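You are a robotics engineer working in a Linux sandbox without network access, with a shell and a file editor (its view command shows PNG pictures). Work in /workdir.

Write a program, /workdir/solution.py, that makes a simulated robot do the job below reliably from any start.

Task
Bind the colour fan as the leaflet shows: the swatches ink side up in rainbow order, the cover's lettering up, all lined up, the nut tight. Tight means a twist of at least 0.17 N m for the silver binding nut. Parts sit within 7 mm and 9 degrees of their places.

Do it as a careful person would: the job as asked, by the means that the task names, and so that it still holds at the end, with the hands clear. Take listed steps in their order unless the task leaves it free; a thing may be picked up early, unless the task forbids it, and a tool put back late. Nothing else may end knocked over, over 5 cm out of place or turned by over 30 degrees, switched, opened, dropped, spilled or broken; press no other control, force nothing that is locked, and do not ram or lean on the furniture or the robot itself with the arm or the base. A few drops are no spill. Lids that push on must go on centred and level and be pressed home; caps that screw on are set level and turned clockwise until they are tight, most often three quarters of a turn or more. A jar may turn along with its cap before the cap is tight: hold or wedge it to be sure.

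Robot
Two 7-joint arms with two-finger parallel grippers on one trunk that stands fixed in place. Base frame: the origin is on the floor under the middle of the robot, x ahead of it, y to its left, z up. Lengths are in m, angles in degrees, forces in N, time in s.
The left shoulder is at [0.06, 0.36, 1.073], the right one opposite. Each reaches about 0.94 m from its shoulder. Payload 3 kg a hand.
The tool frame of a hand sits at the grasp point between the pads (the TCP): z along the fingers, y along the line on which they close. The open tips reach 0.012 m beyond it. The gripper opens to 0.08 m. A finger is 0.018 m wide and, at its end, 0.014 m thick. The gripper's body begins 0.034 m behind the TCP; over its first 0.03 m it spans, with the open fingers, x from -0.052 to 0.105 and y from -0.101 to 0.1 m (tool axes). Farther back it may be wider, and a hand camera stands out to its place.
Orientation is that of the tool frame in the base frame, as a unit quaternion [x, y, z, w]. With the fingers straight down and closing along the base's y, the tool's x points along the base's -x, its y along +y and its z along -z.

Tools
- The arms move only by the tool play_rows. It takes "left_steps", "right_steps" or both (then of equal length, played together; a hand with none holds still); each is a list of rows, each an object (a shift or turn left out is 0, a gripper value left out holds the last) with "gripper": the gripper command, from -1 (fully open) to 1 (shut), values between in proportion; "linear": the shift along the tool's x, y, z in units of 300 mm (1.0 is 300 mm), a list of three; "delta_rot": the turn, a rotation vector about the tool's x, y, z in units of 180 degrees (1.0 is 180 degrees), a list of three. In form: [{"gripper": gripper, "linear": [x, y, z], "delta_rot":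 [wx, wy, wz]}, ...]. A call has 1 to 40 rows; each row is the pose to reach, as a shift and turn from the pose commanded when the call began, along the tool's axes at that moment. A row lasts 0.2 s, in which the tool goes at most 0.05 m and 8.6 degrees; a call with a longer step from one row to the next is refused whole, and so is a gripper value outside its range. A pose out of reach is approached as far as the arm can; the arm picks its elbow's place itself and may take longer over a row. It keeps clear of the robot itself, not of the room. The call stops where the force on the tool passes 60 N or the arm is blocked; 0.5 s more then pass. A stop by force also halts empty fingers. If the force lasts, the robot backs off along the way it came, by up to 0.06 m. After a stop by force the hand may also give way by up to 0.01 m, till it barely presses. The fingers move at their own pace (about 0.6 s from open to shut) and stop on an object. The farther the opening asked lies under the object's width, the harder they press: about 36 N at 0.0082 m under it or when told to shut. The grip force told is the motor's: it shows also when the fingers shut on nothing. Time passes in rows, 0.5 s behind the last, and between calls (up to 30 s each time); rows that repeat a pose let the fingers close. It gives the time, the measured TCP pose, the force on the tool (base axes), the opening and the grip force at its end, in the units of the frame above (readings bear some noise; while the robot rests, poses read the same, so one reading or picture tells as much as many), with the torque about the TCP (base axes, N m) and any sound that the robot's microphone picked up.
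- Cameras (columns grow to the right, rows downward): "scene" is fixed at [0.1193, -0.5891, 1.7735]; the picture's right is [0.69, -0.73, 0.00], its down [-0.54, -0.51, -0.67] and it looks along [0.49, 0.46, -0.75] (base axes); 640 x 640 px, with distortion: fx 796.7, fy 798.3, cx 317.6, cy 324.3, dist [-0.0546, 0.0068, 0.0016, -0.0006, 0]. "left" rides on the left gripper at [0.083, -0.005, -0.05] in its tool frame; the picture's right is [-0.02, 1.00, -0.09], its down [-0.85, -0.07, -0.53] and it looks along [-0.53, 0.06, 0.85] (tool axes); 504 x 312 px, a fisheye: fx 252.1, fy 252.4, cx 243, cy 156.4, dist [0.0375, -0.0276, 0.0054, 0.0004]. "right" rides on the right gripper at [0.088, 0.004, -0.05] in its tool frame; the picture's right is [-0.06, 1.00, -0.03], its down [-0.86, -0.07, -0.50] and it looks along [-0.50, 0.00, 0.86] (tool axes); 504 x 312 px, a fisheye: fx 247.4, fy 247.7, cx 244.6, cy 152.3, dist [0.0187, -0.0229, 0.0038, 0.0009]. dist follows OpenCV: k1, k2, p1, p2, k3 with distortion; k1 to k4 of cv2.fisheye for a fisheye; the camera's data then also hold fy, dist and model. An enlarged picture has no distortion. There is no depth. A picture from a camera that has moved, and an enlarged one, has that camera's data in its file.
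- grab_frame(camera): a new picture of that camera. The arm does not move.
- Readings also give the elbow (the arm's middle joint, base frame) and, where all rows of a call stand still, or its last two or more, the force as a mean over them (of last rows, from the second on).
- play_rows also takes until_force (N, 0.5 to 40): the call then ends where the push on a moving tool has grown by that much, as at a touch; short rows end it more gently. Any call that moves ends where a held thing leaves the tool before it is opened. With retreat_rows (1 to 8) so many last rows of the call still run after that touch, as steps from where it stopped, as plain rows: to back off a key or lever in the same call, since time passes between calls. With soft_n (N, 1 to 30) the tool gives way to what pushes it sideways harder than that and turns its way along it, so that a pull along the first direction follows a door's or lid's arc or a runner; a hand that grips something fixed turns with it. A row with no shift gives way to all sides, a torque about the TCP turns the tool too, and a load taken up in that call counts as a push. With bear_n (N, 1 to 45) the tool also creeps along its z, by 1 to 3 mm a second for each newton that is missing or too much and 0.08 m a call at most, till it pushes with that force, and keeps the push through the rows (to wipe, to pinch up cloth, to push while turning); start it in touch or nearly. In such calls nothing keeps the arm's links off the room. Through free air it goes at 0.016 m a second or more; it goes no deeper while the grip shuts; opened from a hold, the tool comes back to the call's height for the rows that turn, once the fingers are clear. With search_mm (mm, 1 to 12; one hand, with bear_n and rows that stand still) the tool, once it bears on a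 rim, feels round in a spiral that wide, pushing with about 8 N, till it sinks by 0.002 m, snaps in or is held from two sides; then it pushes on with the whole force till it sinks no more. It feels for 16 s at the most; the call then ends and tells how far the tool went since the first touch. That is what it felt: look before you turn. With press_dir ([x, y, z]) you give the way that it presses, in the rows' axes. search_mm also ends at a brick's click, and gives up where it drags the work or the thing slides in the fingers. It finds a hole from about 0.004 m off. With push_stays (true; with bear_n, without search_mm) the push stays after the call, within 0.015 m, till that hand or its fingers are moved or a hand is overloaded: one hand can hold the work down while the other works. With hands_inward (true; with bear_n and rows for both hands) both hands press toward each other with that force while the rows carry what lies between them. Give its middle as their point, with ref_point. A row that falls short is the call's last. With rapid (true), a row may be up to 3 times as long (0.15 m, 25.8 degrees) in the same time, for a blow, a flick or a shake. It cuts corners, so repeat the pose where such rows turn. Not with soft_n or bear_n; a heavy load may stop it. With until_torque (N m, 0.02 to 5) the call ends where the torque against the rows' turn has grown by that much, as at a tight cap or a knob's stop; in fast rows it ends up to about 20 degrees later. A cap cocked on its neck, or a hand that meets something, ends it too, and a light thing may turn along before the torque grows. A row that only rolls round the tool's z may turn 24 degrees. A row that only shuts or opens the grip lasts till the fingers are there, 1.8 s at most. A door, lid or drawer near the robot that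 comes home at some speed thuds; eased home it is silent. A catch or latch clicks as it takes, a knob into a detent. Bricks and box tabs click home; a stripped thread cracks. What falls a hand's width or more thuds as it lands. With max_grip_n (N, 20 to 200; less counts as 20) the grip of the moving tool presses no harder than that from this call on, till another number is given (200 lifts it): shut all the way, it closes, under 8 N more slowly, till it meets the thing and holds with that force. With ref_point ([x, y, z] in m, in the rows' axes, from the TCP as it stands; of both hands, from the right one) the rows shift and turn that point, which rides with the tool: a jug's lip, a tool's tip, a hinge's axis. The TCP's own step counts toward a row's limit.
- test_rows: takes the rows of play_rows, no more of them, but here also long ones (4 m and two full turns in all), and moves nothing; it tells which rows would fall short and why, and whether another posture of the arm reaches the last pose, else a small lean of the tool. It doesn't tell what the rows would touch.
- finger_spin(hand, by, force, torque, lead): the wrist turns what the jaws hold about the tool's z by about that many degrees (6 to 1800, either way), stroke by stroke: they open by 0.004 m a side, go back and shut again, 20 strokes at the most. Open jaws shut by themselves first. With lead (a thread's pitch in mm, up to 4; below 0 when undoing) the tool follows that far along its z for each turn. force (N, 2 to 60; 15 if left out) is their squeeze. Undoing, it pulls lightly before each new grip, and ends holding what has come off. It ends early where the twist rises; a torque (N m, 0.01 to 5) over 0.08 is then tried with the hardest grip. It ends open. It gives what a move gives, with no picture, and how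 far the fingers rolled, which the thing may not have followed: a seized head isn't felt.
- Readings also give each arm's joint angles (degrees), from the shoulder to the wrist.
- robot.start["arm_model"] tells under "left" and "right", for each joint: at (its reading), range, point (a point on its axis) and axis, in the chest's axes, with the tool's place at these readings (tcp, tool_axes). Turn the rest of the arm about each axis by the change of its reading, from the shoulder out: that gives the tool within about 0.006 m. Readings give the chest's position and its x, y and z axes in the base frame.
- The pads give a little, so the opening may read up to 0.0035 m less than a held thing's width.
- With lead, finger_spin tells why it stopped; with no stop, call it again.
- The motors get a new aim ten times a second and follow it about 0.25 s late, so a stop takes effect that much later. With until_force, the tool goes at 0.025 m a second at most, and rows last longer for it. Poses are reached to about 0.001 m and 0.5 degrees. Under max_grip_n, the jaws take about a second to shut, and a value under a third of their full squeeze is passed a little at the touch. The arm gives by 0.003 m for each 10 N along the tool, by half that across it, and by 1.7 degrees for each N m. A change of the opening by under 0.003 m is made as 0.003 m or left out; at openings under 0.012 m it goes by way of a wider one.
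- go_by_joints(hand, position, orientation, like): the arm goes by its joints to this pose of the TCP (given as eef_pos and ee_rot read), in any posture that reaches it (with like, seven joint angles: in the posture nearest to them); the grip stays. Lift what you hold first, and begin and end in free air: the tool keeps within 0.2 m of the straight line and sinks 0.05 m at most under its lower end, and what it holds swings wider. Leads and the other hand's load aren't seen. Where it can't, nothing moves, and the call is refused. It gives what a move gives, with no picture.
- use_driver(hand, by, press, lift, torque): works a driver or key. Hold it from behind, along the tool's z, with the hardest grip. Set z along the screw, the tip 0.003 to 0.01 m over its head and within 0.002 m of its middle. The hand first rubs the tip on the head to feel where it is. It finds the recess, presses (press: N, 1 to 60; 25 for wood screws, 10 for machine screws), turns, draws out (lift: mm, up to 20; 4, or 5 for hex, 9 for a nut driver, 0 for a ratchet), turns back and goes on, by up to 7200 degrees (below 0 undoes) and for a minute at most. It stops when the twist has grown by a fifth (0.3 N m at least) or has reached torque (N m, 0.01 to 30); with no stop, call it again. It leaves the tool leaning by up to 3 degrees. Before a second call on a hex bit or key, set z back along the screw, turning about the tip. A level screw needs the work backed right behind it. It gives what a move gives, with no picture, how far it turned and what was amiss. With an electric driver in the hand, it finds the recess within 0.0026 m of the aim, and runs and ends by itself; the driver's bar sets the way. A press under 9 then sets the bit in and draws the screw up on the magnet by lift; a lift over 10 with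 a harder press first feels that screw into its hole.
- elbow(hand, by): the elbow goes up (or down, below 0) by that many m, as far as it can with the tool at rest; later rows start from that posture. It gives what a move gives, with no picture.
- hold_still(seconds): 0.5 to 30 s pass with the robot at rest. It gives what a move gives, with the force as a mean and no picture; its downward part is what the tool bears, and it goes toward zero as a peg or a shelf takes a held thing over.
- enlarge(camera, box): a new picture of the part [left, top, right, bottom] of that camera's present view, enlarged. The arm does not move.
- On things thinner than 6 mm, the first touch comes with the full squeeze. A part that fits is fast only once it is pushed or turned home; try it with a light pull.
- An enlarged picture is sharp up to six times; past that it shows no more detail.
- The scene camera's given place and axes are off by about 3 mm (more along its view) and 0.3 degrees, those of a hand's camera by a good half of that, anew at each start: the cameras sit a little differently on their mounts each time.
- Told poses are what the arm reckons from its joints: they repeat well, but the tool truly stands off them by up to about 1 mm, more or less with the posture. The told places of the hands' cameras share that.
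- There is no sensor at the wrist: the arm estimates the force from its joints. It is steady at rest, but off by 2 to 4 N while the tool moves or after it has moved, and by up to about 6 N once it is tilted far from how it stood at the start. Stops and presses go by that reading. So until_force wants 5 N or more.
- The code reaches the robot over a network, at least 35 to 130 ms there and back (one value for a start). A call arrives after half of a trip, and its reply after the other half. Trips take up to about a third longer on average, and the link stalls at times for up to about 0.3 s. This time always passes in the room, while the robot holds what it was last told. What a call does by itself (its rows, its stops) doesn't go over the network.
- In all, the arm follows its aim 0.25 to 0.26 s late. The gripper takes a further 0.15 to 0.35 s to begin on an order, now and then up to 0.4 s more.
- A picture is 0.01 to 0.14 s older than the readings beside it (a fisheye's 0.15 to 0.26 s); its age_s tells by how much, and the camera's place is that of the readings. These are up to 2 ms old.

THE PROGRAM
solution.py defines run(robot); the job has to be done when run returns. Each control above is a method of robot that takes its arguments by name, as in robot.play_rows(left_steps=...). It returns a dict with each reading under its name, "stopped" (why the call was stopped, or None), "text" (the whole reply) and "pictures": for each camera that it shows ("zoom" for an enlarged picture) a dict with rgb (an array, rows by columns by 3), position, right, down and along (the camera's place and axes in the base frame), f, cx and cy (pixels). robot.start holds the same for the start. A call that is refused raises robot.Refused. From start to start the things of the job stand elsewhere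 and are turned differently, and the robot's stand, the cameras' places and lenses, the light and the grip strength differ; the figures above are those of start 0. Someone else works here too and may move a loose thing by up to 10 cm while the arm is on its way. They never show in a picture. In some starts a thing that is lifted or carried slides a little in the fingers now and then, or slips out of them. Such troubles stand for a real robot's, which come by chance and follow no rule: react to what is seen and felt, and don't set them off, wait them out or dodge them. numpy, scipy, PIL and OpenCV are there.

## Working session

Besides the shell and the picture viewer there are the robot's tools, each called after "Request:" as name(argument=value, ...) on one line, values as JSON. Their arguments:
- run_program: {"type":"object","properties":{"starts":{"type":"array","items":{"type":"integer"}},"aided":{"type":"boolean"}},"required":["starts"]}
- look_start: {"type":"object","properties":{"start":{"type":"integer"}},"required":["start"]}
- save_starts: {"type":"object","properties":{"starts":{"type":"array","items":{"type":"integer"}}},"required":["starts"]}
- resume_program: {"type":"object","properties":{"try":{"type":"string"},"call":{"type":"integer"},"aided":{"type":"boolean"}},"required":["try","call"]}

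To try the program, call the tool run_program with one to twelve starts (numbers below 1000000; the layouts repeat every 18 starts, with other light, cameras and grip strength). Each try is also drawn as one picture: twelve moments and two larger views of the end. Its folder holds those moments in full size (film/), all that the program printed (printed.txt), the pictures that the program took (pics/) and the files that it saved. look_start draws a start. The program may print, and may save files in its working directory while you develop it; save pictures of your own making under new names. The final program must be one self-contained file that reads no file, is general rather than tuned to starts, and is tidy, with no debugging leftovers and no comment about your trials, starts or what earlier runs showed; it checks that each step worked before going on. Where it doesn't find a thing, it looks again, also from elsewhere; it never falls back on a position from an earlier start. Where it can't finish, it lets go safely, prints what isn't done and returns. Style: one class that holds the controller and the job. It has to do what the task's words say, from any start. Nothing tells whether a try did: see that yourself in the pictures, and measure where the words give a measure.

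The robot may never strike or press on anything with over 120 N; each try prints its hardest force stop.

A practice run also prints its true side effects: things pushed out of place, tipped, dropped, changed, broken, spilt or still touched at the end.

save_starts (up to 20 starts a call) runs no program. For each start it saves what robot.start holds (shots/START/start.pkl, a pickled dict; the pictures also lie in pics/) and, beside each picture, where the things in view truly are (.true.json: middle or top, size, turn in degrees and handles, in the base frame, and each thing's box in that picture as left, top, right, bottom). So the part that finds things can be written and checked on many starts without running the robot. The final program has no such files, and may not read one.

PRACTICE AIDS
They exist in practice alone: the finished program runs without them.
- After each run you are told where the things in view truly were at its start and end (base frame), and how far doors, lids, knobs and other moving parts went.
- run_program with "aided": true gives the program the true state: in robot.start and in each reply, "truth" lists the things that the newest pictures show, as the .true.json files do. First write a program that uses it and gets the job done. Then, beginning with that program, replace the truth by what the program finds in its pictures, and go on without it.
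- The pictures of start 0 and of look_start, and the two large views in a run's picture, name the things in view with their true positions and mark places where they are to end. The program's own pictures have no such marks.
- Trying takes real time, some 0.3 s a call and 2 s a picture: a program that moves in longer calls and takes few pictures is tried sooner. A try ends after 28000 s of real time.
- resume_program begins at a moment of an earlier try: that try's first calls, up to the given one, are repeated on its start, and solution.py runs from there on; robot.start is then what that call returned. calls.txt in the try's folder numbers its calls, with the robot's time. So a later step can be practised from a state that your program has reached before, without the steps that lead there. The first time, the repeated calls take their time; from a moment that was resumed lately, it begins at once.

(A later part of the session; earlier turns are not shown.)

```bash
cd /workdir && wc -l src/*.py dev.py build.py && cat build.py && cat dev.py
```

```text
   87 src/a_head.py
  250 src/b_vision.py
   47 src/c_round.py
  181 src/d_find.py
  122 src/e_hand.py
  865 src/f_class.py
  252 src/g_nut.py
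   83 dev.py
    5 build.py
 1892 total
import sys
s=''.join(open(f'src/{n}.py').read() for n in('a_head','b_vision','c_round','d_find','e_hand','f_class')).replace('#NUT\n',open('src/g_nut.py').read())
open('core.py','w').write(s)
for f in sys.argv[1:]: s+=open(f).read()
compile(s,'solution.py','exec'); open('solution.py','w').write(s)


import pickle, sys, time, traceback
LOG=open('log.txt','w')
def log(*a): print(*a,file=LOG,flush=True)
def mm(v): return '['+' '.join(f'{x*1e3:.1f}' for x in v)+']'
def show(x):
    if isinstance(x,SimpleNamespace):
        if hasattr(x,'rgb'): return f'v{x.n}'
        return f"<{getattr(x,'name','')}{mm(x.p)} h{heading(x.R):.1f} t{tilt(x):.1f}"+''.join(f" {k[:3]}={getattr(x,k):.3g}" for k in('support','misfit','cost','opening','face_down') if getattr(x,k,0))+(' '+x.hand if hasattr(x,'hand') else '')+(' way'+mm(x.way) if hasattr(x,'way') else '')+'>'
    if isinstance(x,np.ndarray) and x.shape==(3,): return mm(x)
    if isinstance(x,(list,tuple)): return '('+','.join(map(show,x))+')'
    if isinstance(x,float): return f'{x:.4g}'
    return str(x) if isinstance(x,(str,int,bool,np.bool_,type(None))) else '.'
class Dev(FanBinder):
    troubles=0
    def __init__(s,robot):
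        super().__init__(robot); s.n=0; s.calls=0; s.T={}; s.depth=0; Dev.t0=s.reading['clock']
    def call(s,control,**kw):
        if s.reading['clock']-s.t0>1150 or s.troubles>7: raise SystemError('cut off')
        s.calls+=1; r=super().call(control,**kw)
        for t in r.get('truth',[]): s.T[t['name'].replace('fan ','').replace(' swatch','').replace('silver binding ','')]=t
        if control=='enlarge': s.pic=r['pictures']['zoom']
        elif 'left_eef_pos' not in r: pass
        else:
            h=kw.get('hand') or ('left' if 'left_steps' in kw else 'right'); t=s.tool(h)
            log(' '*s.depth+f"#{s.calls} {control} {h} {mm(t.p)} y{heading(t.R@DOWN):.1f} t{tilt(t):.1f} F{r[h+'_contact_force']} Mz{r[h+'_moment'][2]} w{r[h+'_width']} g{r[h+'_grasp_force']} J{r[h+'_joint angles'][2]:.0f} @{r['clock']} {(r['stopped'] or '')[:200]}"+''.join(' SHORT '+l for l in r['text'].split('\n') if 'out of reach' in l)+""+(' TEXT '+' / '.join(l for l in r['text'].split('\n') if not l.startswith(('left_','right_','chest','clock'))) if control!='play_rows' or 'search_mm' in kw else '')+''.join(f' SOUND {v}' for k,v in r.items() if 'sound' in k or 'heard' in k or 'micro' in k))
        return r
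    def look(s,hand):
        v=super().look(hand); s.n+=1; v.n=s.n
        pic=dict(s.pic); rgb=pic.pop('rgb'); cv2.imwrite(f'v{s.n:03d}.jpg',np.asarray(rgb,np.uint8)[:,:,::-1],[cv2.IMWRITE_JPEG_QUALITY,95,cv2.IMWRITE_JPEG_SAMPLING_FACTOR,0x111111])
        with open('views.pkl','ab') as f: pickle.dump((s.n,pic,frame(v.p,v.R),v.tool,v.opening,hand,s.held[hand]),f)
        return v
    def rel(s,hand):
        s.T={}; s.call('grab_frame',camera=hand)
        if NUT in s.T and BACK in s.T: log('   REL nut',(s.T[NUT]['yaw']-s.T[BACK]['yaw'])%360,'cover',wrap(s.T['front cover']['yaw']-s.T[BACK]['yaw']),s.T[NUT]['foot_top_z'],s.T[NUT]['centre'],s.T[NUT]['tilt'],'Mz',s.reading[hand+'_moment'][2])
    def roll(s,hand,degrees,step=23.5,**k):
        r=super().roll(hand,degrees,step,**k)
        if s.opening(hand)<0.03 and (step<5 or r or k.get('max_grip_n',200)<200): s.rel(hand)
        return r
    def seat(s,hand):
        super().seat(hand); log('   SUNK',mm([s.lastpost[2]-absolute(s.tool(hand),s.held[hand]).p[2]])); s.rel(hand)
    def aim_at_post(s,hand,post):
        s.lastpost=post; super().aim_at_post(hand,post)
    def touch_cover(s,hand):
        super().touch_cover(hand); log('   TOUCHED',show(s.held[hand]))
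    def twists(s,hand,m):
        log('   STROKE',s.strokes); return super().twists(hand,m)
    def nut_gap(s,hand,m):
        r=super().nut_gap(hand,m); s.rel(hand); return r
    def survey(s):
        super().survey(); log('SURVEY',s.table,s.scale,{h:mm(e) for h,e in s.camera_error.items()},[n for n in (BACK,*ORDER,NUT) if n not in s.parts])
        if BACK in s.T: log('TRUE',s.T[BACK]['foot_top_z'][0],s.T[BACK]['size'][0]/0.12)
    def persist(s,step,*a):
        r=super().persist(step,*a); s.save(); return r
    def save(s):
        with open('states.pkl','ab') as f: pickle.dump({k:v for k,v in vars(s).items() if k not in('robot','pic','area','reading','last_view')},f)
        log('SAVED',s.calls,s.stacked[-1],round(s.scale,3))
def traced(name):
    f=getattr(Dev,name)
    def g(s,*a,**k):
        if name in OPEN: log(' '*s.depth+name.upper(),*map(show,a))
        s.depth+=1
        try: r=f(s,*a,**k)
        except Trouble as e:
            if not hasattr(e,'seen'): e.seen=1; Dev.troubles+='slip' not in str(e); log('TROUBLE',name,e,'#',s.calls,'v',s.n)
            raise
        finally: s.depth-=1
        more=''
        if name=='check_load': more=show(s.held[a[0]])
        if name[:4]=='find' and (a or [NUT])[0] in s.T: t=s.T[(a or [NUT])[0]]; more=f"true {t['centre']} {wrap(t['yaw']+180)} {t['tilt']}"
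        if name=='sight_post': more=show(s.top)+mm(place(s.top,[HOLE_X*s.scale,0,0]))
        if r is not None and not (name=='choose_grip' and sys._getframe(2).f_code.co_name in('prospect','clearing_cost')): log(' '*s.depth+name,'->',show(r),f'v{s.n}',more)
        return r
    setattr(Dev,name,g)
OPEN=('take','put_down','push','fetch','place_stack','thread','add_plate','square','seat','tighten','bind','press_down','screw','turn_over','right_nut','fetch_nut','clear_away')
for _n in OPEN+('find','find_dropped_nut','nut_gap','nut_is_on','sight_cover','choose_grip','choose_spot','check_load','sight_post','on_post','fan_comes_along','look_at_laid','clearing_cost','clings'):
    if hasattr(Dev,_n): traced(_n)
def run(robot):
    t=time.time(); d=Dev(robot)
    try: d.run()
    except Exception: log('CRASH',traceback.format_exc()); d.save()
    log('END',d.reading['clock'],round(time.time()-t),round(time.process_time()),d.stacked)
```

```bash
cd /workdir && cat src/a_head.py src/b_vision.py
```

```text
"""Binds the colour fan: seven swatches and the front cover go onto the back cover's post, then the nut."""
from contextlib import suppress
from types import SimpleNamespace

import cv2
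import numpy as np
from scipy.spatial.transform import Rotation

SWATCHES = ("purple", "blue", "teal", "green", "yellow", "orange", "red")
BACK, FRONT, NUT = "back cover", "front cover", "nut"
ORDER = (*SWATCHES, FRONT)
HANDS = ("left", "right")
OTHER = {"left": "right", "right": "left"}
SIDE = {"left": 1, "right": -1}
UP = np.array([0.0, 0.0, 1.0])
FLIP = np.diag([1.0, -1.0, -1.0])
DOWN = np.diag([-1.0, 1.0, -1.0])

# The parts' shapes in m at a scale of 1; the scale itself is measured.
# A plate's frame lies in the middle of its top face, with x toward the hole or post and z up.
LENGTH, WIDTH, CORNER = 0.120, 0.040, 0.005
HOLE_X, HOLE_RADIUS = 0.044, 0.0043
THICKNESS = {**dict.fromkeys(SWATCHES, 0.003), FRONT: 0.004, BACK: 0.008}
FAN_HEIGHT = sum(THICKNESS.values())
POST_TOP = 0.0443
POST_SHAPE = np.array([(0.004, -0.014), (0.004, -0.001), (0.0032, 0.0)])
NUT_RADIUS, NUT_RIM, NUT_TOP = 0.0125, 0.0125, 0.018
NUT_SHAPE = np.array([(0.0127, 0), (0.0127, 0.0127), (0.0107, 0.015), (0.0061, 0.0175), (0.001, 0.0183)])
# The table, the racks and the leaflet do not go with that scale.
TABLE_THICKNESS = 0.03
RACK_TOP = 0.0143
LEAFLET_LEAN = 0.72

# Edges of a black finger pad that its hand's camera sees, in the tool frame with the jaws shut.
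PAD_EDGES = np.array([[(0.009, 0.0095, -0.003), (0.009, 0.0095, 0.008)],
                      [(0.009, 0.008, 0.0097), (0.009, 0.001, 0.0097)]])

# Colours against the table's: log(R/G) and log(B/G), their spread along and across
# that direction, then log brightness and its spread.
COLOURS = {
    "purple": (0.42, 0.78, 0.22, 0.07, -0.25, 0.45),
    "blue": (-0.23, 0.57, 0.17, 0.07, -0.2, 0.45),
    "teal": (-0.75, 0.12, 0.24, 0.07, -0.25, 0.45),
    "green": (-0.43, -0.45, 0.22, 0.06, -0.3, 0.45),
    "yellow": (0.16, -0.85, 0.22, 0.05, -0.1, 0.4),
    "orange": (0.47, -0.45, 0.15, 0.06, -0.05, 0.3),
    "red": (0.81, 0.08, 0.2, 0.07, -0.3, 0.45),
    "brown": (0.31, -0.10, 0.06, 0.06, -0.7, 0.3),
    "wood": (0.25, -0.32, 0.08, 0.04, -0.15, 0.35),
    "grey": (0.07, 0.11, 0.05, 0.04, -0.3, 0.8),
    "table": (0.0, -0.001, 0.04, 0.04, -0.1, 0.35),
}

# How far a fit may change a plate's place (3), turn (3) and scale, and the width of its edges in pixels.
LEEWAY = {
    "free": (0.005, 0.005, 0.003, 0.1, 0.1, 0.1, 0, 0),
    "any size": (0.005, 0.005, 0.003, 0.1, 0.1, 0.1, 0.02, 0.3),
    "level": (0.005, 0.005, 0.003, 0, 0, 0.1, 0, 0),
    "at its height": (0.005, 0.005, 0, 0, 0, 0.1, 0.02, 0.3),
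}

# How far the fingertips reach beyond the grasp point, and how far aside of it the hand needs room.
TIP, HAND_SPAN = 0.012, 0.125
SHOULDER = {hand: np.array([0.06, 0.36 * SIDE[hand], 1.073]) for hand in HANDS}
# How much narrower a held thing reads.
PAD_GIVE = 0.00135
# Arm postures: at rest, and with the elbow out, which keeps the holding wrist away from the turning one.
REST_JOINTS = [-28, -14, 0, 153, 0, 41, -28]
HOLD_JOINTS = [-32, 48, 52, 112, -25, 40, -80]

# The part of the room that is searched: cell size, then the ranges of x, y and z.
CELL = 0.003
WORK_DEPTHS, WORK_WIDTHS, WORK_HEIGHTS = (0.46, 1.12), (-0.72, 0.72), (0.66, 0.83)
TRAVEL_HEIGHT = 0.09
GRIP_DEPTH = 0.008
# A plate that lies more degrees than this off the back cover is lined up at once.
MAX_SKEW = 7
STACK_HEADINGS = (96, 103, 110, 117, -96, -103, -110, -117)

# The turning hand swings this many degrees each way beside the holding one, and quickly for so many strokes at most.
HALF_STROKE, QUICK_STROKES = 35, 35
# Twists in N m: what counts as tight, where a quick and a slow stroke end, and how far a reading is commonly off.
TIGHT_TWIST, SNUG_TWIST, FULL_TWIST, TWIST_ERROR = 0.17, 0.35, 0.52, 0.09
# With this grip in N, the pads slip on the nut before it is overtightened.
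NUT_GRIP = 50


def turn(axis, degrees):
    return Rotation.from_euler(axis, degrees, degrees=True).as_matrix()


def heading(axes):
    """Direction of a frame's x axis, seen from above."""
    return float(np.degrees(np.arctan2(axes[1, 0], axes[0, 0])))


def wrap(degrees):
    return (degrees + 180.0) % 360.0 - 180.0


def angle_between(axes_a, axes_b):
    return float(np.degrees(Rotation.from_matrix(axes_a.T @ axes_b).magnitude()))


def unit(vectors):
    return vectors / np.maximum(np.linalg.norm(vectors, axis=-1, keepdims=True), 1e-12)


def frame(p, R, **more):
    """A pose: its origin p and its axes R, as columns."""
    return SimpleNamespace(p=np.array(p, float), R=np.array(R, float), **more)


def changed(pose, **changes):
    return frame(**{**vars(pose), **changes})


def place(pose, points):
    """Points given in a frame, in the base frame."""
    return np.asarray(points, float) @ pose.R.T + pose.p


def relative(origin, pose):
    """A pose of the base frame, in another frame."""
    return changed(pose, p=(pose.p - origin.p) @ origin.R, R=origin.R.T @ pose.R)


def absolute(origin, pose):
    """A pose given in a frame, in the base frame."""
    return changed(pose, p=place(origin, pose.p), R=origin.R @ pose.R)


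def shifted(pose, shift):
    return absolute(frame(shift, np.eye(3)), pose)


def tilt(pose):
    """The angle between a frame's z axis and the vertical."""
    return float(np.degrees(np.arcsin(min(1.0, np.hypot(*pose.R[:2, 2])))))


def levelled(pose):
    return changed(pose, R=turn("z", heading(pose.R)))


def lattice(xs, ys, zs):
    return np.stack(np.meshgrid(xs, ys, zs, indexing="ij"), -1).astype(float)


def ring(count):
    angles = np.arange(count) * 2 * np.pi / count
    return np.stack([np.cos(angles), np.sin(angles), np.zeros(count)], 1)


def project(view, points):
    """Pixels (column, row) at which a view shows points of the base frame."""
    x, y, z = np.moveaxis((points - view.p) @ view.R, -1, 0)
    if view.fisheye is None:
        gain = 1 / np.maximum(z, 1e-4)
    else:
        radius = np.maximum(np.hypot(x, y), 1e-9)
        theta = np.arctan2(radius, z)
        gain = theta * np.polyval([*view.fisheye[::-1], 1.0], theta ** 2) / radius
    return np.stack([x * gain, y * gain], -1) * view.focal + view.centre


def sample(image, pixels):
    """Bilinear values of an image at pixels; zero outside of it."""
    grid = np.clip(pixels, -1e4, 1e4).astype(np.float32).reshape(-1, pixels.shape[-2], 2)
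    values = cv2.remap(image, grid, None, cv2.INTER_LINEAR)
    return values.reshape(pixels.shape[:-1] + image.shape[2:])


def seen(view, image, points):
    return sample(image, project(view, points))


def hide(view, points):
    """Marks the part of a view that a body with these corners covers."""
    pixels = np.clip(project(view, points.reshape(-1, 3)), -2000, 2000)
    cv2.fillConvexPoly(view.clear, cv2.convexHull(pixels.astype(np.int32)), 0)


def unmasked(view):
    return changed(view, clear=np.ones_like(view.clear))


def make_view(picture, camera, tool, opening, table_points, table_tints):
    """A hand camera's picture with its lens, its colour classes and the part that the hand leaves clear."""
    view = frame(camera.p, camera.R, tool=tool, opening=opening)
    view.focal = np.array([picture["f"], picture.get("fy", picture["f"])])
    view.centre = np.array([picture["cx"], picture["cy"]])
    view.fisheye = picture["dist"] if picture.get("model") == "fisheye" else None
    view.rgb = cv2.GaussianBlur(np.asarray(picture["rgb"], np.float32), (0, 0), 0.8)

    view.clear = np.zeros(view.rgb.shape[:2], np.float32)
    view.clear[3:-3, 3:-3] = 1
    hide(view, place(tool, lattice([-0.03, 0.021], np.linspace(-0.1, 0.1, 9), [-0.045, -0.034])))
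    for side in (-1, 1):
        hide(view, place(tool, lattice([-0.011, 0.011], side * (opening / 2 + np.array([-0.002, 0.016])), [-0.008, 0.014])))
        hide(view, place(tool, lattice([-0.013, 0.013], side * (opening / 2 + np.array([0.005, 0.027])), [-0.036, -0.005])))

    logs = np.log(view.rgb + 8)
    tint = np.dstack([logs[..., 0] - logs[..., 1], logs[..., 2] - logs[..., 1], logs.mean(-1)])
    table = seen(view, tint, table_points)[seen(view, view.clear, table_points) > 0.99]
    if len(table) < 30:
        table = tint[::6, ::6][view.clear[::6, ::6] > 0]
    table = table[::len(table) // 600 + 1]
    alike = np.linalg.norm(table[:, None, :2] - table[None, :, :2], axis=-1) < 0.04
    view.table = np.median(table[alike[alike.sum(1).argmax()]], axis=0)
    usual = np.median(table_tints, axis=0) if len(table_tints) > 2 else view.table
    view.tint = tint - (view.table if np.linalg.norm((view.table - usual)[:2]) < 0.06 else usual)

    odds = {}
    for name, (a, b, along, across, light, light_spread) in COLOURS.items():
        ux, uy = (float(value) for value in unit(np.array([a, b])))
        da, db = view.tint[..., 0] - a, view.tint[..., 1] - b
        distance = (((da * ux + db * uy) / along) ** 2 + ((db * ux - da * uy) / across) ** 2
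                    + ((view.tint[..., 2] - light) / light_spread) ** 2)
        odds[name] = (1 + distance / 8) ** -5.5 / (along * across * light_spread)
    total = sum(odds.values())
    view.share = {name: value / total for name, value in odds.items()}
    paleness = 4 * (view.tint[..., 0] + view.tint[..., 1]) + 1.5 * np.maximum(view.tint[..., 2], 0)
    view.share["pale"] = (view.share["grey"] + view.share["table"]) * (view.tint[..., 2] > -0.7) * np.clip(paleness, 0, 1)
    return view


def paint(plate):
    """The colour class of a plate's upper face. A swatch's back is white."""
    return "brown" if plate.name in (FRONT, BACK) else "pale" if plate.face_down else plate.name


def plate_outline(with_hole):
    """Points around a plate's top face and their outward normals, at a scale of 1."""
    points, normals = [], []
    a, b = LENGTH / 2 - CORNER, WIDTH / 2 - CORNER
    for sign in (-1, 1):
        for x in np.linspace(-a, a, 44):
            points.append([x, sign * WIDTH / 2, 0])
            normals.append([0, sign, 0])
        for y in np.linspace(-b, b, 16):
            points.append([sign * LENGTH / 2, y, 0])
            normals.append([sign, 0, 0])
    for normal in ring(16):
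        if abs(normal[0] * normal[1]) > 0.1:
            points.append(np.sign(normal) * [a, b, 0] + CORNER * normal)
            normals.append(normal)
    if with_hole:
        points.extend([HOLE_X, 0, 0] + HOLE_RADIUS * ring(24))
        normals.extend(-ring(24))
    return np.array(points, float), np.array(normals, float)


def find_edges(view, colour, points, normals, reach):
    """Where a colour ends near points of an outline; within a short reach any sharp edge will do, as glare hides colours.

    Gives pixels, directions across the edge, their weights, and the weights by the colour alone.
    """
    def fall(values, width):
        kernel = np.r_[np.ones(width), 0, -np.ones(width)][None] / width
        return cv2.filter2D(values, -1, kernel, borderType=cv2.BORDER_REPLICATE)

    pixels = project(view, points)
    along = project(view, points + 1e-4 * normals[1]) - pixels
    across = unit(np.stack([along[:, 1], -along[:, 0]], 1))
    across *= np.sign(np.sum(across * (project(view, points + 1e-4 * normals[0]) - pixels), 1))[:, None]
    span = np.maximum(2.5, reach * view.focal[0] / np.linalg.norm(points - view.p, axis=1))
    steps = np.arange(-np.ceil(span.max()) - 4, np.ceil(span.max()) + 4.1, 0.5)
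    lines = pixels[:, None] + steps[:, None] * across[:, None]
    rgb = sample(view.rgb, lines)
    clear = cv2.erode(sample(view.clear, lines), np.ones((1, 9), np.uint8)) > 0.99
    strength = drop = fall(sample(view.share[colour], lines), 6) * clear
    if reach <= 0.003:
        contrast = np.linalg.norm(fall(np.log(rgb + 20), 5), axis=-1)
        strength = np.maximum(drop, 0.8 * contrast / (contrast + 0.1) * clear)
    best = np.argmax(strength * np.clip(1.5 - (steps / span[:, None]) ** 2, 0, 1.4), axis=1)
    rows = np.arange(len(points))
    slope = np.linalg.norm(np.gradient(rgb, axis=1), axis=-1)
    offset = steps[best]
    for _ in range(3):
        pull = slope ** 3 * np.exp(-0.5 * ((steps - offset[:, None]) / 1.2) ** 2) + 1e-9
        offset = pull @ steps / pull.sum(1)
    weights = np.clip((np.array([strength, drop])[:, rows, best] - 0.35) / 0.25, 0, 1)
    return pixels + offset[:, None] * across, across, *weights


def fit_plate(views, plate, reaches=(0.008, 0.005, 0.003, 0.0015, 0.001), freedom="free", with_hole=False):
    """Fits a plate to views; its support tells how well. A cover's glossy sides may not show its colour."""
    fit = fit_outline(views, plate, reaches, freedom, with_hole, THICKNESS[plate.name])
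    if paint(plate) == "brown":
        top_only = fit_outline(views, plate, reaches, freedom, with_hole, 0.0)
        if top_only.closeness > 1.03 * fit.closeness:
            return top_only
    return fit


def fit_outline(views, plate, reaches, freedom, with_hole, thickness):
    """Moves a plate until its outline lies on the edges of its colour, looking for them less far each time."""
    outline, outward = plate_outline(with_hole)

    def moved(change):
        axes = plate.R @ Rotation.from_rotvec(change[3:6]).as_matrix()
        return changed(plate, p=plate.p + change[:3], R=axes, scale=plate.scale + change[6])

    def misses(change):
        pose = moved(change)
        return np.concatenate([np.sum((project(view, place(pose, local * pose.scale)) - pixels) * across, 1)
                               for view, local, pixels, across, *_ in found]) + change[7]

    leeway = np.array(LEEWAY[freedom]) + 1e-7
    for reach in reaches:
        found, visible = [], []
        normals = outward @ plate.R.T, np.cross(UP, outward) @ plate.R.T
        for view in views:
            facing = np.sum((view.p - place(plate, outline * plate.scale)) * normals[0], 1) > 0
            local = outline - np.outer(facing, UP) * thickness
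            points = place(plate, local * plate.scale)
            found.append((view, local, *find_edges(view, paint(plate), points, normals, reach)))
            visible.extend(seen(view, view.clear, points))
        trust, coloured = np.concatenate([item[-2:] for item in found], axis=1)
        slack = np.concatenate([np.full(len(outline), max(0.7, 0.3 * reach * view.focal[0] / np.linalg.norm(plate.p - view.p)))
                                for view in views])
        change = np.zeros(8)
        start = misses(change)
        slopes = np.stack([(misses(step) - start) / 1e-5 for step in 1e-5 * np.eye(8)], 1)
        for widen in (3, 2, 1, 1, 1):
            weights = trust / (1 + ((start + slopes @ change) / (widen * slack)) ** 2) / slack ** 2
            change = -np.linalg.solve((slopes.T * weights) @ slopes + np.diag(leeway ** -2.0), slopes.T @ (weights * start))
        left = np.abs(misses(change))
        plate = moved(change)
    fitting, ends = left < 1.5, np.tile(np.abs(outward[:, 0]) > 0.5, len(views))
    all_round = min(trust @ fitting, 4 * coloured @ fitting) / max(sum(visible), 0.3 * len(outline))
    plate.support = float(min(all_round, 0.3 + 1.5 * trust @ (fitting & ends) / max(visible @ ends, 10)))
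    plate.closeness = float(trust @ (1 / (1 + (left / 0.5) ** 2)))
    return plate
```

```bash
cd /workdir && cat src/c_round.py src/d_find.py src/e_hand.py
```

```text
def round_outline(profile, axes=np.eye(3), above=-1.0):
    """The outline of a turned shape, given as (radius, height) pairs, without what lies under `above`."""
    def outline(view, base):
        points = base + np.concatenate([radius * ring(40) + height * UP for radius, height in profile]) @ axes.T
        hull = cv2.convexHull(project(view, points).astype(np.float32), returnPoints=False)[:, 0]
        corners = points[np.r_[hull, hull[0]]]
        way = np.r_[0, np.cumsum(np.linalg.norm(np.diff(project(view, corners), axis=0), axis=1))]
        points = np.stack([np.interp(np.arange(64) * way[-1] / 64, way, corners[:, k]) for k in range(3)], 1)
        keep = (points - base) @ axes[:, 2] > above
        return points[keep], unit(np.roll(points, -1, 0) - np.roll(points, 1, 0))[keep]
    return outline


def pad_outline(view, tcp):
    """Points on the edges of the hand's own black pads, and the directions of those edges."""
    edges = PAD_EDGES + [0, view.opening / 2, 0]
    edges = np.concatenate([edges, edges[:, ::-1] * [1, -1, 1]])
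    points = np.linspace(edges[:, 0], edges[:, 1], 10).reshape(-1, 3)
    return tcp + points @ view.tool.R.T, np.tile(unit(edges[:, 1] - edges[:, 0]), (10, 1)) @ view.tool.R.T


def edge_match(view, points, directions, shifts, blur, dark):
    """For each shift of an outline, how well edges of the picture run along it (0 to 1)."""
    smooth = cv2.GaussianBlur(np.log(view.rgb + 20), (0, 0), blur)
    pixels = project(view, points + shifts[:, None])
    gx, gy = (sample(cv2.Sobel(smooth, cv2.CV_32F, *order) * view.clear[..., None], pixels) * (blur + 1) / 8
              for order in ((1, 0), (0, 1)))
    tx, ty = unit(project(view, points + 1e-4 * directions) - project(view, points)).T[..., None]
    across = np.maximum(gy * tx - gx * ty, 0 if dark else -np.inf)
    edge = np.maximum(np.linalg.norm(across, axis=-1) - 1.5 * np.linalg.norm(gx * tx + gy * ty, axis=-1), 0)
    return (edge / (edge + 0.15)).mean(1)


def fit_shape(views, guess, outline, reach, dark=False):
    """Finds the place, within reach (x, y, z) of a guess, at which a shape's outline fits the views best."""
    best, reach = np.array(guess, float), np.array(reach, float)
    for step in (0.0008, 0.0003, 0.0001):
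        shifts = lattice(*(np.arange(-round(r / step), round(r / step) + 1) * step for r in reach)).reshape(-1, 3)
        scores = np.zeros(len(shifts))
        for view in views:
            blur = max(0.5, 0.4 * step * view.focal[0] / np.linalg.norm(best - view.p))
            scores += edge_match(view, *outline(view, best), shifts, float(blur), dark) / len(views)
        best = best + shifts[scores.argmax()]
        reach = np.minimum(reach, 1.5 * step)
    return frame(best, np.eye(3), support=float(scores.max()))


def overhead(views, kind, points):
    """The share of a colour class at points, as a mean over the views that show them."""
    pixels = [project(view, points) for view in views]
    total = sum(sample(view.share[kind] * view.clear, at) for view, at in zip(views, pixels))
    return total / np.maximum(sum(sample(view.clear, at) for view, at in zip(views, pixels)), 0.5)


def swatch_level(views, area):
    """The height at which the views agree best about where the swatches' colours are."""
    colours = [view.tint[..., :2] * (view.clear * sum(view.share[name] for name in SWATCHES))[..., None] for view in views]

    def agreement(z):
        points = area[::2, ::2] * [1, 1, 0] + z * UP
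        maps = np.array([seen(view, image, points) for view, image in zip(views, colours)])
        return np.sum(maps.sum(0) ** 2) / np.sum(maps ** 2)
    return max(np.arange(*WORK_HEIGHTS, 0.004), key=agreement)


def face(plate, margin=0.0):
    """Points all over a plate's top face."""
    halves = np.array([LENGTH, WIDTH]) * plate.scale / 2 + margin
    return place(plate, lattice(*(np.linspace(-half, half, round(half / 0.002) + 1) for half in halves), [0]).reshape(-1, 3))


def beyond(plate, points):
    """How far points lie outside of a plate's outline."""
    return (np.abs((points - plate.p) @ plate.R)[..., :2] - np.array([LENGTH, WIDTH]) * plate.scale / 2).max(-1)


def showing(views, points, part=0.4):
    return [view for view in views if seen(view, view.clear, points).mean() > part]


def at_level(view, part, height):
    """A part, moved along the line of sight to a known height."""
    return shifted(part, (part.p - view.p) * (height - part.p[2]) / (part.p[2] - view.p[2]))


def best_pattern(image, area, radius, yaws, pattern):
    """Where and how turned a map is highest on the first mask of a pattern and lowest on its second."""
    cells = lattice(*2 * [np.arange(-round(radius / CELL), round(radius / CELL) + 1) * CELL], [0])[:, :, 0]
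    masks = (pattern(*np.moveaxis(cells @ turn("z", yaw), -1, 0)[:2]) for yaw in yaws)
    scores = np.array([cv2.filter2D(image, -1, on / on.sum() - off / off.sum(), borderType=cv2.BORDER_CONSTANT)
                       for on, off in masks])
    best = np.unravel_index(scores.argmax(), scores.shape)
    return frame(area[best[1:]], turn("z", yaws[best[0]]), score=float(scores[best]))


def find_leaflet(views, area):
    """A frame on the leaflet's lower edge, with x pointing behind it."""
    def edge(x, y):
        return (np.abs(x - 0.009) < 0.009) & (np.abs(y) < 0.2), (np.abs(x + 0.007) < 0.007) & (np.abs(y) < 0.2)
    leaflet = best_pattern(overhead(views, "pale", area), area, 0.205, np.arange(-45, 46, 1.5), edge)
    return leaflet if leaflet.score > 0.15 else None


def find_plate(views, name, area, allowed, scale, face_down=False):
    """The plate of that name, if the views show it in the allowed cells of an area."""
    def rectangle(x, y):
        outside = np.maximum(np.abs(x) - LENGTH * scale / 2, np.abs(y) - WIDTH * scale / 2)
        return outside < 0, np.abs(outside - 0.006) < 0.004

    wanted = SimpleNamespace(name=name, scale=scale, face_down=face_down)
    share = overhead(views, paint(wanted), area) * allowed
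    for _ in range(4):
        spot = best_pattern(share, area, 0.08, np.arange(0, 180, 7.5), rectangle)
        plate = changed(wanted, p=spot.p, R=spot.R)
        near = showing(views, face(plate))
        if spot.score < 0.2 or not near:
            break
        share[beyond(plate, area) < 0.004] = 0
        reaches = (0.012, 0.012, 0.008, 0.005, 0.003, 0.0015, 0.001)
        plate = fit_plate(near, plate, reaches)
        if plate.support < 0.85:
            wider = fit_plate(near, plate, (0.03, 0.03, 0.02, *reaches))
            plate = wider if wider.support > plate.support + 0.08 else plate
        if plate.support > 0.5 and plate.R[2, 2] > 0.7 and overhead(near, paint(plate), face(plate)).mean() > 0.4:
            plate = tell_ends(near, plate)
            if plate.name == name:
                return plate
    return None


def tell_ends(views, plate):
    """Turns a plate's frame toward its hole or post, and tells the two covers apart."""
    def hole(end):
        def rim(_, centre):
            return centre + HOLE_RADIUS * end.scale * ring(32) @ end.R.T, np.cross(UP, ring(32)) @ end.R.T
        return fit_shape(views, place(end, [HOLE_X * end.scale, 0, 0]), rim, (0.0016, 0.0008, 0)).support

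    def lettering(end):
        strip = place(end, lattice(np.arange(-50, -15, 0.5), np.arange(-4, 5), [0])[:, :, 0] * 0.001 * end.scale)
        scores = []
        for view in views:
            rgb = seen(view, view.rgb, strip) + 8
            lighter = np.log(rgb[..., 2].mean() / (np.median(seen(view, view.rgb, face(end))[:, 2]) + 8))
            strokes = np.log(rgb[..., 1])
            scores.append(min(lighter, 0.35) + 4 * np.median(np.abs(strokes - cv2.blur(strokes, (1, 15)))))
        return np.mean(scores)

    def brass(end):
        thread = [HOLE_X, 0, POST_TOP - THICKNESS[BACK]] + lattice([-2, 2], [-2, 2], np.arange(-11, 1)) * 0.001
        return sum(overhead(views, kind, place(end, thread * end.scale)).mean() for kind in ("yellow", "orange", "wood"))

    views = showing(views, face(plate), 0.9) or views
    ends = [changed(plate, R=plate.R @ turn("z", yaw)) for yaw in (0, 180)]
    if plate.name in SWATCHES or plate.face_down:
        return max(ends, key=hole)
    lettered = max(map(lettering, ends)) > 0.33
    cover = max(ends, key=lettering if lettered else brass)
    cover.name = FRONT if lettered else BACK
    return cover


def fit_nut(views, nut, reach):
    """Shifts an upright nut sideways until its rim encloses the pale dome."""
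    spots = nut.p + lattice(*2 * [np.arange(-reach, reach, 0.0004)], [0]).reshape(-1, 3) @ nut.R.T
    rims = [overhead(views, "pale", spots[:, None] + (size * NUT_RADIUS * ring(32) + NUT_RIM * UP) @ nut.R.T * nut.scale)
            for size in (0.75, 0.88, 1.02, 1.15)]
    scores = np.mean(rims[0] + rims[1] - rims[2] - rims[3], axis=1) / 2
    return frame(spots[scores.argmax()], nut.R, name=NUT, scale=nut.scale, support=float(scores.max()))


def find_nut(views, area, allowed, scale):
    """The nut, as a frame at the middle of its base, if it stands in the allowed cells of an area of the table."""
    radii = np.linalg.norm(lattice(*2 * [np.arange(-9, 10) * CELL], [0])[:, :, 0], axis=-1)
    pale = cv2.filter2D(overhead(views, "pale", area + NUT_RIM * scale * UP), -1, (radii < 0.01) / np.sum(radii < 0.01))
    score = (pale - cv2.dilate(pale, np.uint8(np.abs(radii - 0.026) < 0.002))) * allowed
    nuts = {}
    while score.max() > 0.15:
        spot = area[np.unravel_index(score.argmax(), score.shape)]
        nut = fit_nut(views, frame(spot, np.eye(3), scale=scale), 0.005)
        if nut.support > 0.12:
            nuts[nut.support * score.max() ** 0.5] = nut
        score[np.linalg.norm(area - spot, axis=-1) < 0.02] = 0
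    return nuts[max(nuts)] if nuts else None


def find_fallen_nut(views, area, allowed, scale):
    """The nut, on whichever face and on whatever it lies, if views from several sides show it over an area."""
    def fit(axes):
        def outline(view, base):
            body = round_outline(NUT_SHAPE * scale, axes)(view, base)
            hole = base + 0.004 * scale * ring(32) @ axes.T, np.cross(UP, ring(32)) @ axes.T
            return np.concatenate([body, hole], axis=1) if shows_hole(view) else body

        def shows_hole(view):
            return unit(guess - view.p) @ axes[:, 2] > 0.2

        guess = rough.p + (0.014 * UP - 0.004 * abs(axes[2, 2]) * UP - NUT_TOP / 2 * axes[:, 2]) * scale
        nut = changed(fit_shape(views, guess, outline, (0.004, 0.004, 0.0072)), R=axes, name=NUT, scale=scale)
        shades = [np.median(seen(view, view.tint, place(nut, [0.008 * ring(12), 0.002 * ring(12)]))[..., 2], axis=1)
                  for view in views if shows_hole(view)]
        nut.support += 0.15 * (min(0.6, np.mean(shades, axis=0) @ [1, -1]) - 0.25) if shades else 0
        return nut

    nuts = [find_nut(views, area + height * UP, allowed, scale) for height in np.arange(0, 0.048, 0.004)]
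    rough = max((nut for nut in nuts if nut and nut.support > 0.2), key=lambda nut: nut.support, default=None)
    lies = [np.eye(3), FLIP, *(turn("z", yaw) @ turn("y", 90) for yaw in range(0, 360, 20))]
    return rough and max(map(fit, lies), key=lambda nut: nut.support)


def fit_held_plate(view, plate):
    """The pose of a plate in the fingers, or None. It is then masked out of the view."""
    kept, slid = (fit_plate([view], fit_plate([view], plate, reaches), (0.001, 0.0005), with_hole=True)
                  for reaches in ((0.008, 0.004, 0.002), (0.025, 0.015, 0.01, 0.006, 0.004, 0.002)))
    best = slid if slid.support > kept.support + 0.04 else kept
    hide(view, np.concatenate([face(best, 0.002) - depth * best.R[:, 2] for depth in (0, 0.004)]))
    return best if best.support > 0.55 else None


def fit_held_nut(view, nut):
    """The pose of the nut in the fingers, or None. It keeps its depth in them unless it has clearly slid."""
    outline = round_outline(NUT_SHAPE * nut.scale, nut.R)
    kept, slid = (fit_shape([unmasked(view)], nut.p, outline, reach) for reach in ((0.003, 0.003, 0), [0.0072] * 3))
    best = slid if slid.support > kept.support + 0.08 else kept
    axes = nut.R @ turn("z", heading(nut.R.T @ view.tool.R))
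    hide(view, outline(view, best.p)[0])
    return frame(best.p, axes, name=NUT, scale=nut.scale, support=best.support) if best.support > 0.25 else None


def azimuth(hand, point):
    x, y, _ = point - SHOULDER[hand]
    return float(np.degrees(np.arctan2(y, x)))


def lean_and_roll(hand, pose):
    """A tool's lean as a rotation vector, its turn about the vertical, and that turn from the middle of the wrist's range."""
    lean = unit(np.cross(-UP, pose.R[:, 2])) * np.arctan2(np.hypot(*pose.R[:2, 2]), -pose.R[2, 2])
    middle = azimuth(hand, pose.p) - 45 * SIDE[hand]
    twist = wrap(heading(Rotation.from_rotvec(-lean).as_matrix() @ pose.R @ DOWN) - middle)
    return lean, middle + twist, twist


def strain(hand, pose):
    """0 for a pose that the arm reaches with ease, up to 1 at its limits, and infinite beyond them."""
    along_x, along_y, along_z = (pose.p - SHOULDER[hand]) @ pose.R
    wrist = np.hypot(np.hypot(along_x, along_y) - 0.088, along_z - 0.207)
    worst = max(0.0, (wrist - 0.675) / 0.033, (abs(lean_and_roll(hand, pose)[2]) - 154) / 18)
    return worst if worst <= 1 else np.inf


def gripper_command(opening):
    return {"gripper": float(np.clip(1 - opening / 0.04, -1, 1))}


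def hand_boxes(opening):
    """The hand's parts in the tool frame: their ranges of x and of y, and how far they reach along z."""
    boxes = [(-0.026, 0.026, -0.103, 0.103, -0.031), (-0.054, 0.107, -0.021, 0.021, -0.041)]
    for half_width, inner, outer, reach in ((0.009, 0, 0.0145, TIP), (0.011, 0, 0.021, -0.006), (0.012, 0.01, 0.027, -0.015)):
        near, far = opening / 2 + inner, opening / 2 + outer
        boxes += [(-half_width, half_width, near, far, reach), (-half_width, half_width, -far, -near, reach)]
    return np.array(boxes)


def free_advance(pose, opening, obstacles, table, margin):
    """How far the hand could go on along its z until it meets an obstacle or the table; below 0 if it is past that."""
    x0, x1, y0, y1, reach = hand_boxes(opening).T
    x, y, z = ((obstacles - pose.p) @ pose.R).T[..., None]
    under = (x > x0 - margin) & (x < x1 + margin) & (y > y0 - margin) & (y < y1 + margin)
    lowest = min(place(pose, np.stack([xs, ys, reach], 1))[:, 2].min() for xs in (x0, x1) for ys in (y0, y1))
    return float(np.min((z - reach)[under], initial=(table - lowest) / pose.R[2, 2]))


def mouth(part):
    """The middle of the lower rim of a part's hole."""
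    return part.p if part.name == NUT else place(part, np.array([HOLE_X, 0, -THICKNESS[part.name]]) * part.scale)


def can_thread(held, leeway=0.0):
    """Whether a part lies square enough in the hand, and a plate with its hole in view."""
    in_view = held.R[0, 0] > 0.9 and 0.032 - leeway < mouth(held)[0] < 0.07 + leeway
    return tilt(held) < 7 and (in_view or held.name == NUT)


def feels_tight(twists):
    """Whether twist readings show a tight nut: by a clear stop, or by enough twist that lasts over more than a stroke."""
    earlier, later = np.array(twists[-39:-15]), twists[-15:]
    return twists[-1] > FULL_TWIST or (np.sum(earlier > TIGHT_TWIST + TWIST_ERROR) >= 5 and np.mean(later) > TWIST_ERROR)


def plate_grips(plate):
    """Ways to take a plate by its long edges, as tool poses in its frame, each with a cost."""
    half, roll = LENGTH * plate.scale / 2, np.degrees(np.arcsin(plate.R[2, 1]))
    at_lower_edge = frame(-abs(plate.R[2, 1]) * WIDTH / 2 * plate.R[2], turn("x", -roll))
    for yaw in (0, 180):
        for pitch in (0, -12, 12, -24, 24):
            axes = turn("z", yaw) @ FLIP @ turn("y", pitch)
            for along in np.linspace(0.004 - half, half - 0.004, 39):
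                grip = frame([along, 0, -GRIP_DEPTH] - TIP * axes[:, 2], axes, width=WIDTH * plate.scale, spare=GRIP_DEPTH - 0.0012)
                direct = can_thread(relative(absolute(plate, grip), plate))
                grip.cost = (15 * abs(along + 0.008) + abs(pitch) / 15 + 300 * max(0, abs(along) + 0.012 - half)
                             + (0 if direct else 3))
                yield grip
                if 3 < abs(roll) < 18:
                    yield changed(absolute(at_lower_edge, grip), cost=grip.cost + abs(roll) / 3)


def round_grips(centre, width, pitches=(0, -12, 12, -24, 24, -36, 36)):
    """Ways to take an upright round thing, as tool poses in the frame that its centre is given in."""
    for yaw in range(0, 360, 15):
        for pitch in pitches:
            axes = turn("z", yaw) @ FLIP @ turn("y", pitch)
            yield frame(centre - 0.003 * axes[:, 2], axes, width=width, spare=0.002, cost=abs(pitch) / 6)


def counter_grip(load, side):
    """For a part that is held upside down: its pose the right way up, and the other hand's, both in the holding hand's frame."""
    if load.name == NUT:
        upright = changed(load, p=place(load, NUT_RIM / 2 * UP), R=load.R @ FLIP)
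        return upright, frame(place(upright, 0.0145 * UP), turn("z", 90 * side) @ FLIP)
    upright = changed(load, p=place(load, -THICKNESS[load.name] * UP), R=load.R @ FLIP, face_down=not load.face_down)
    held_at = -upright.p @ upright.R[:, 0]
    free = held_at - np.copysign(0.028, held_at)
    return upright, absolute(upright, frame([free, 0, TIP - GRIP_DEPTH], FLIP if load.R[0, 0] > 0 else DOWN))


def plate_pushes(plate):
    """Ways to push a plate with shut fingers: along itself, or off what it leans on sideways."""
    edges = [([side * LENGTH / 2, 0, 0], -side * plate.R[:, 0], length) for side in (-1, 1) for length in (0.024, 0.05, 0.08)]
    if abs(plate.R[2, 1]) > 0.07:
        side = np.sign(plate.R[2, 1])
        edges += [([along, side * WIDTH / 2, 0], -side * plate.R[:, 1], 0.035) for along in np.arange(-0.045, 0.046, 0.0075)]
    for edge, inward, length in edges:
        way = unit(inward * [1, 1, 0])
        start = place(plate, np.array(edge) * plate.scale) - 0.015 * way + (TIP - GRIP_DEPTH) * UP
        for yaw in (0, 180):
            for pitch in (0, -15, 15, 30):
                axes = turn("z", np.degrees(np.arctan2(way[1], way[0])) + yaw) @ FLIP @ turn("y", pitch)
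                yield frame(start, axes, width=0.0, spare=GRIP_DEPTH - 0.0012, way=way * length,
                            cost=abs(pitch) / 15 + 30 * (length - 0.024) + (40 * abs(edge[0]) if edge[1] else 0))


def plate_drags(plate):
    """Ways to drag a plate over the table, with shut fingers pressed on it."""
    for way in np.concatenate([length * ring(8) for length in (0.025, 0.05, 0.08)]) @ levelled(plate).R.T:
        for along in (-0.025, 0, 0.025):
            for yaw in range(0, 360, 45):
                for pitch, height in ((0, TIP), (25, TIP + 0.003)):
                    yield frame(place(plate, [along, 0, height + 0.001]), turn("z", yaw) @ FLIP @ turn("y", pitch), width=0.0,
                                spare=0.001, way=way, cost=pitch / 15 + 40 * abs(along) + 15 * np.linalg.norm(way))
```

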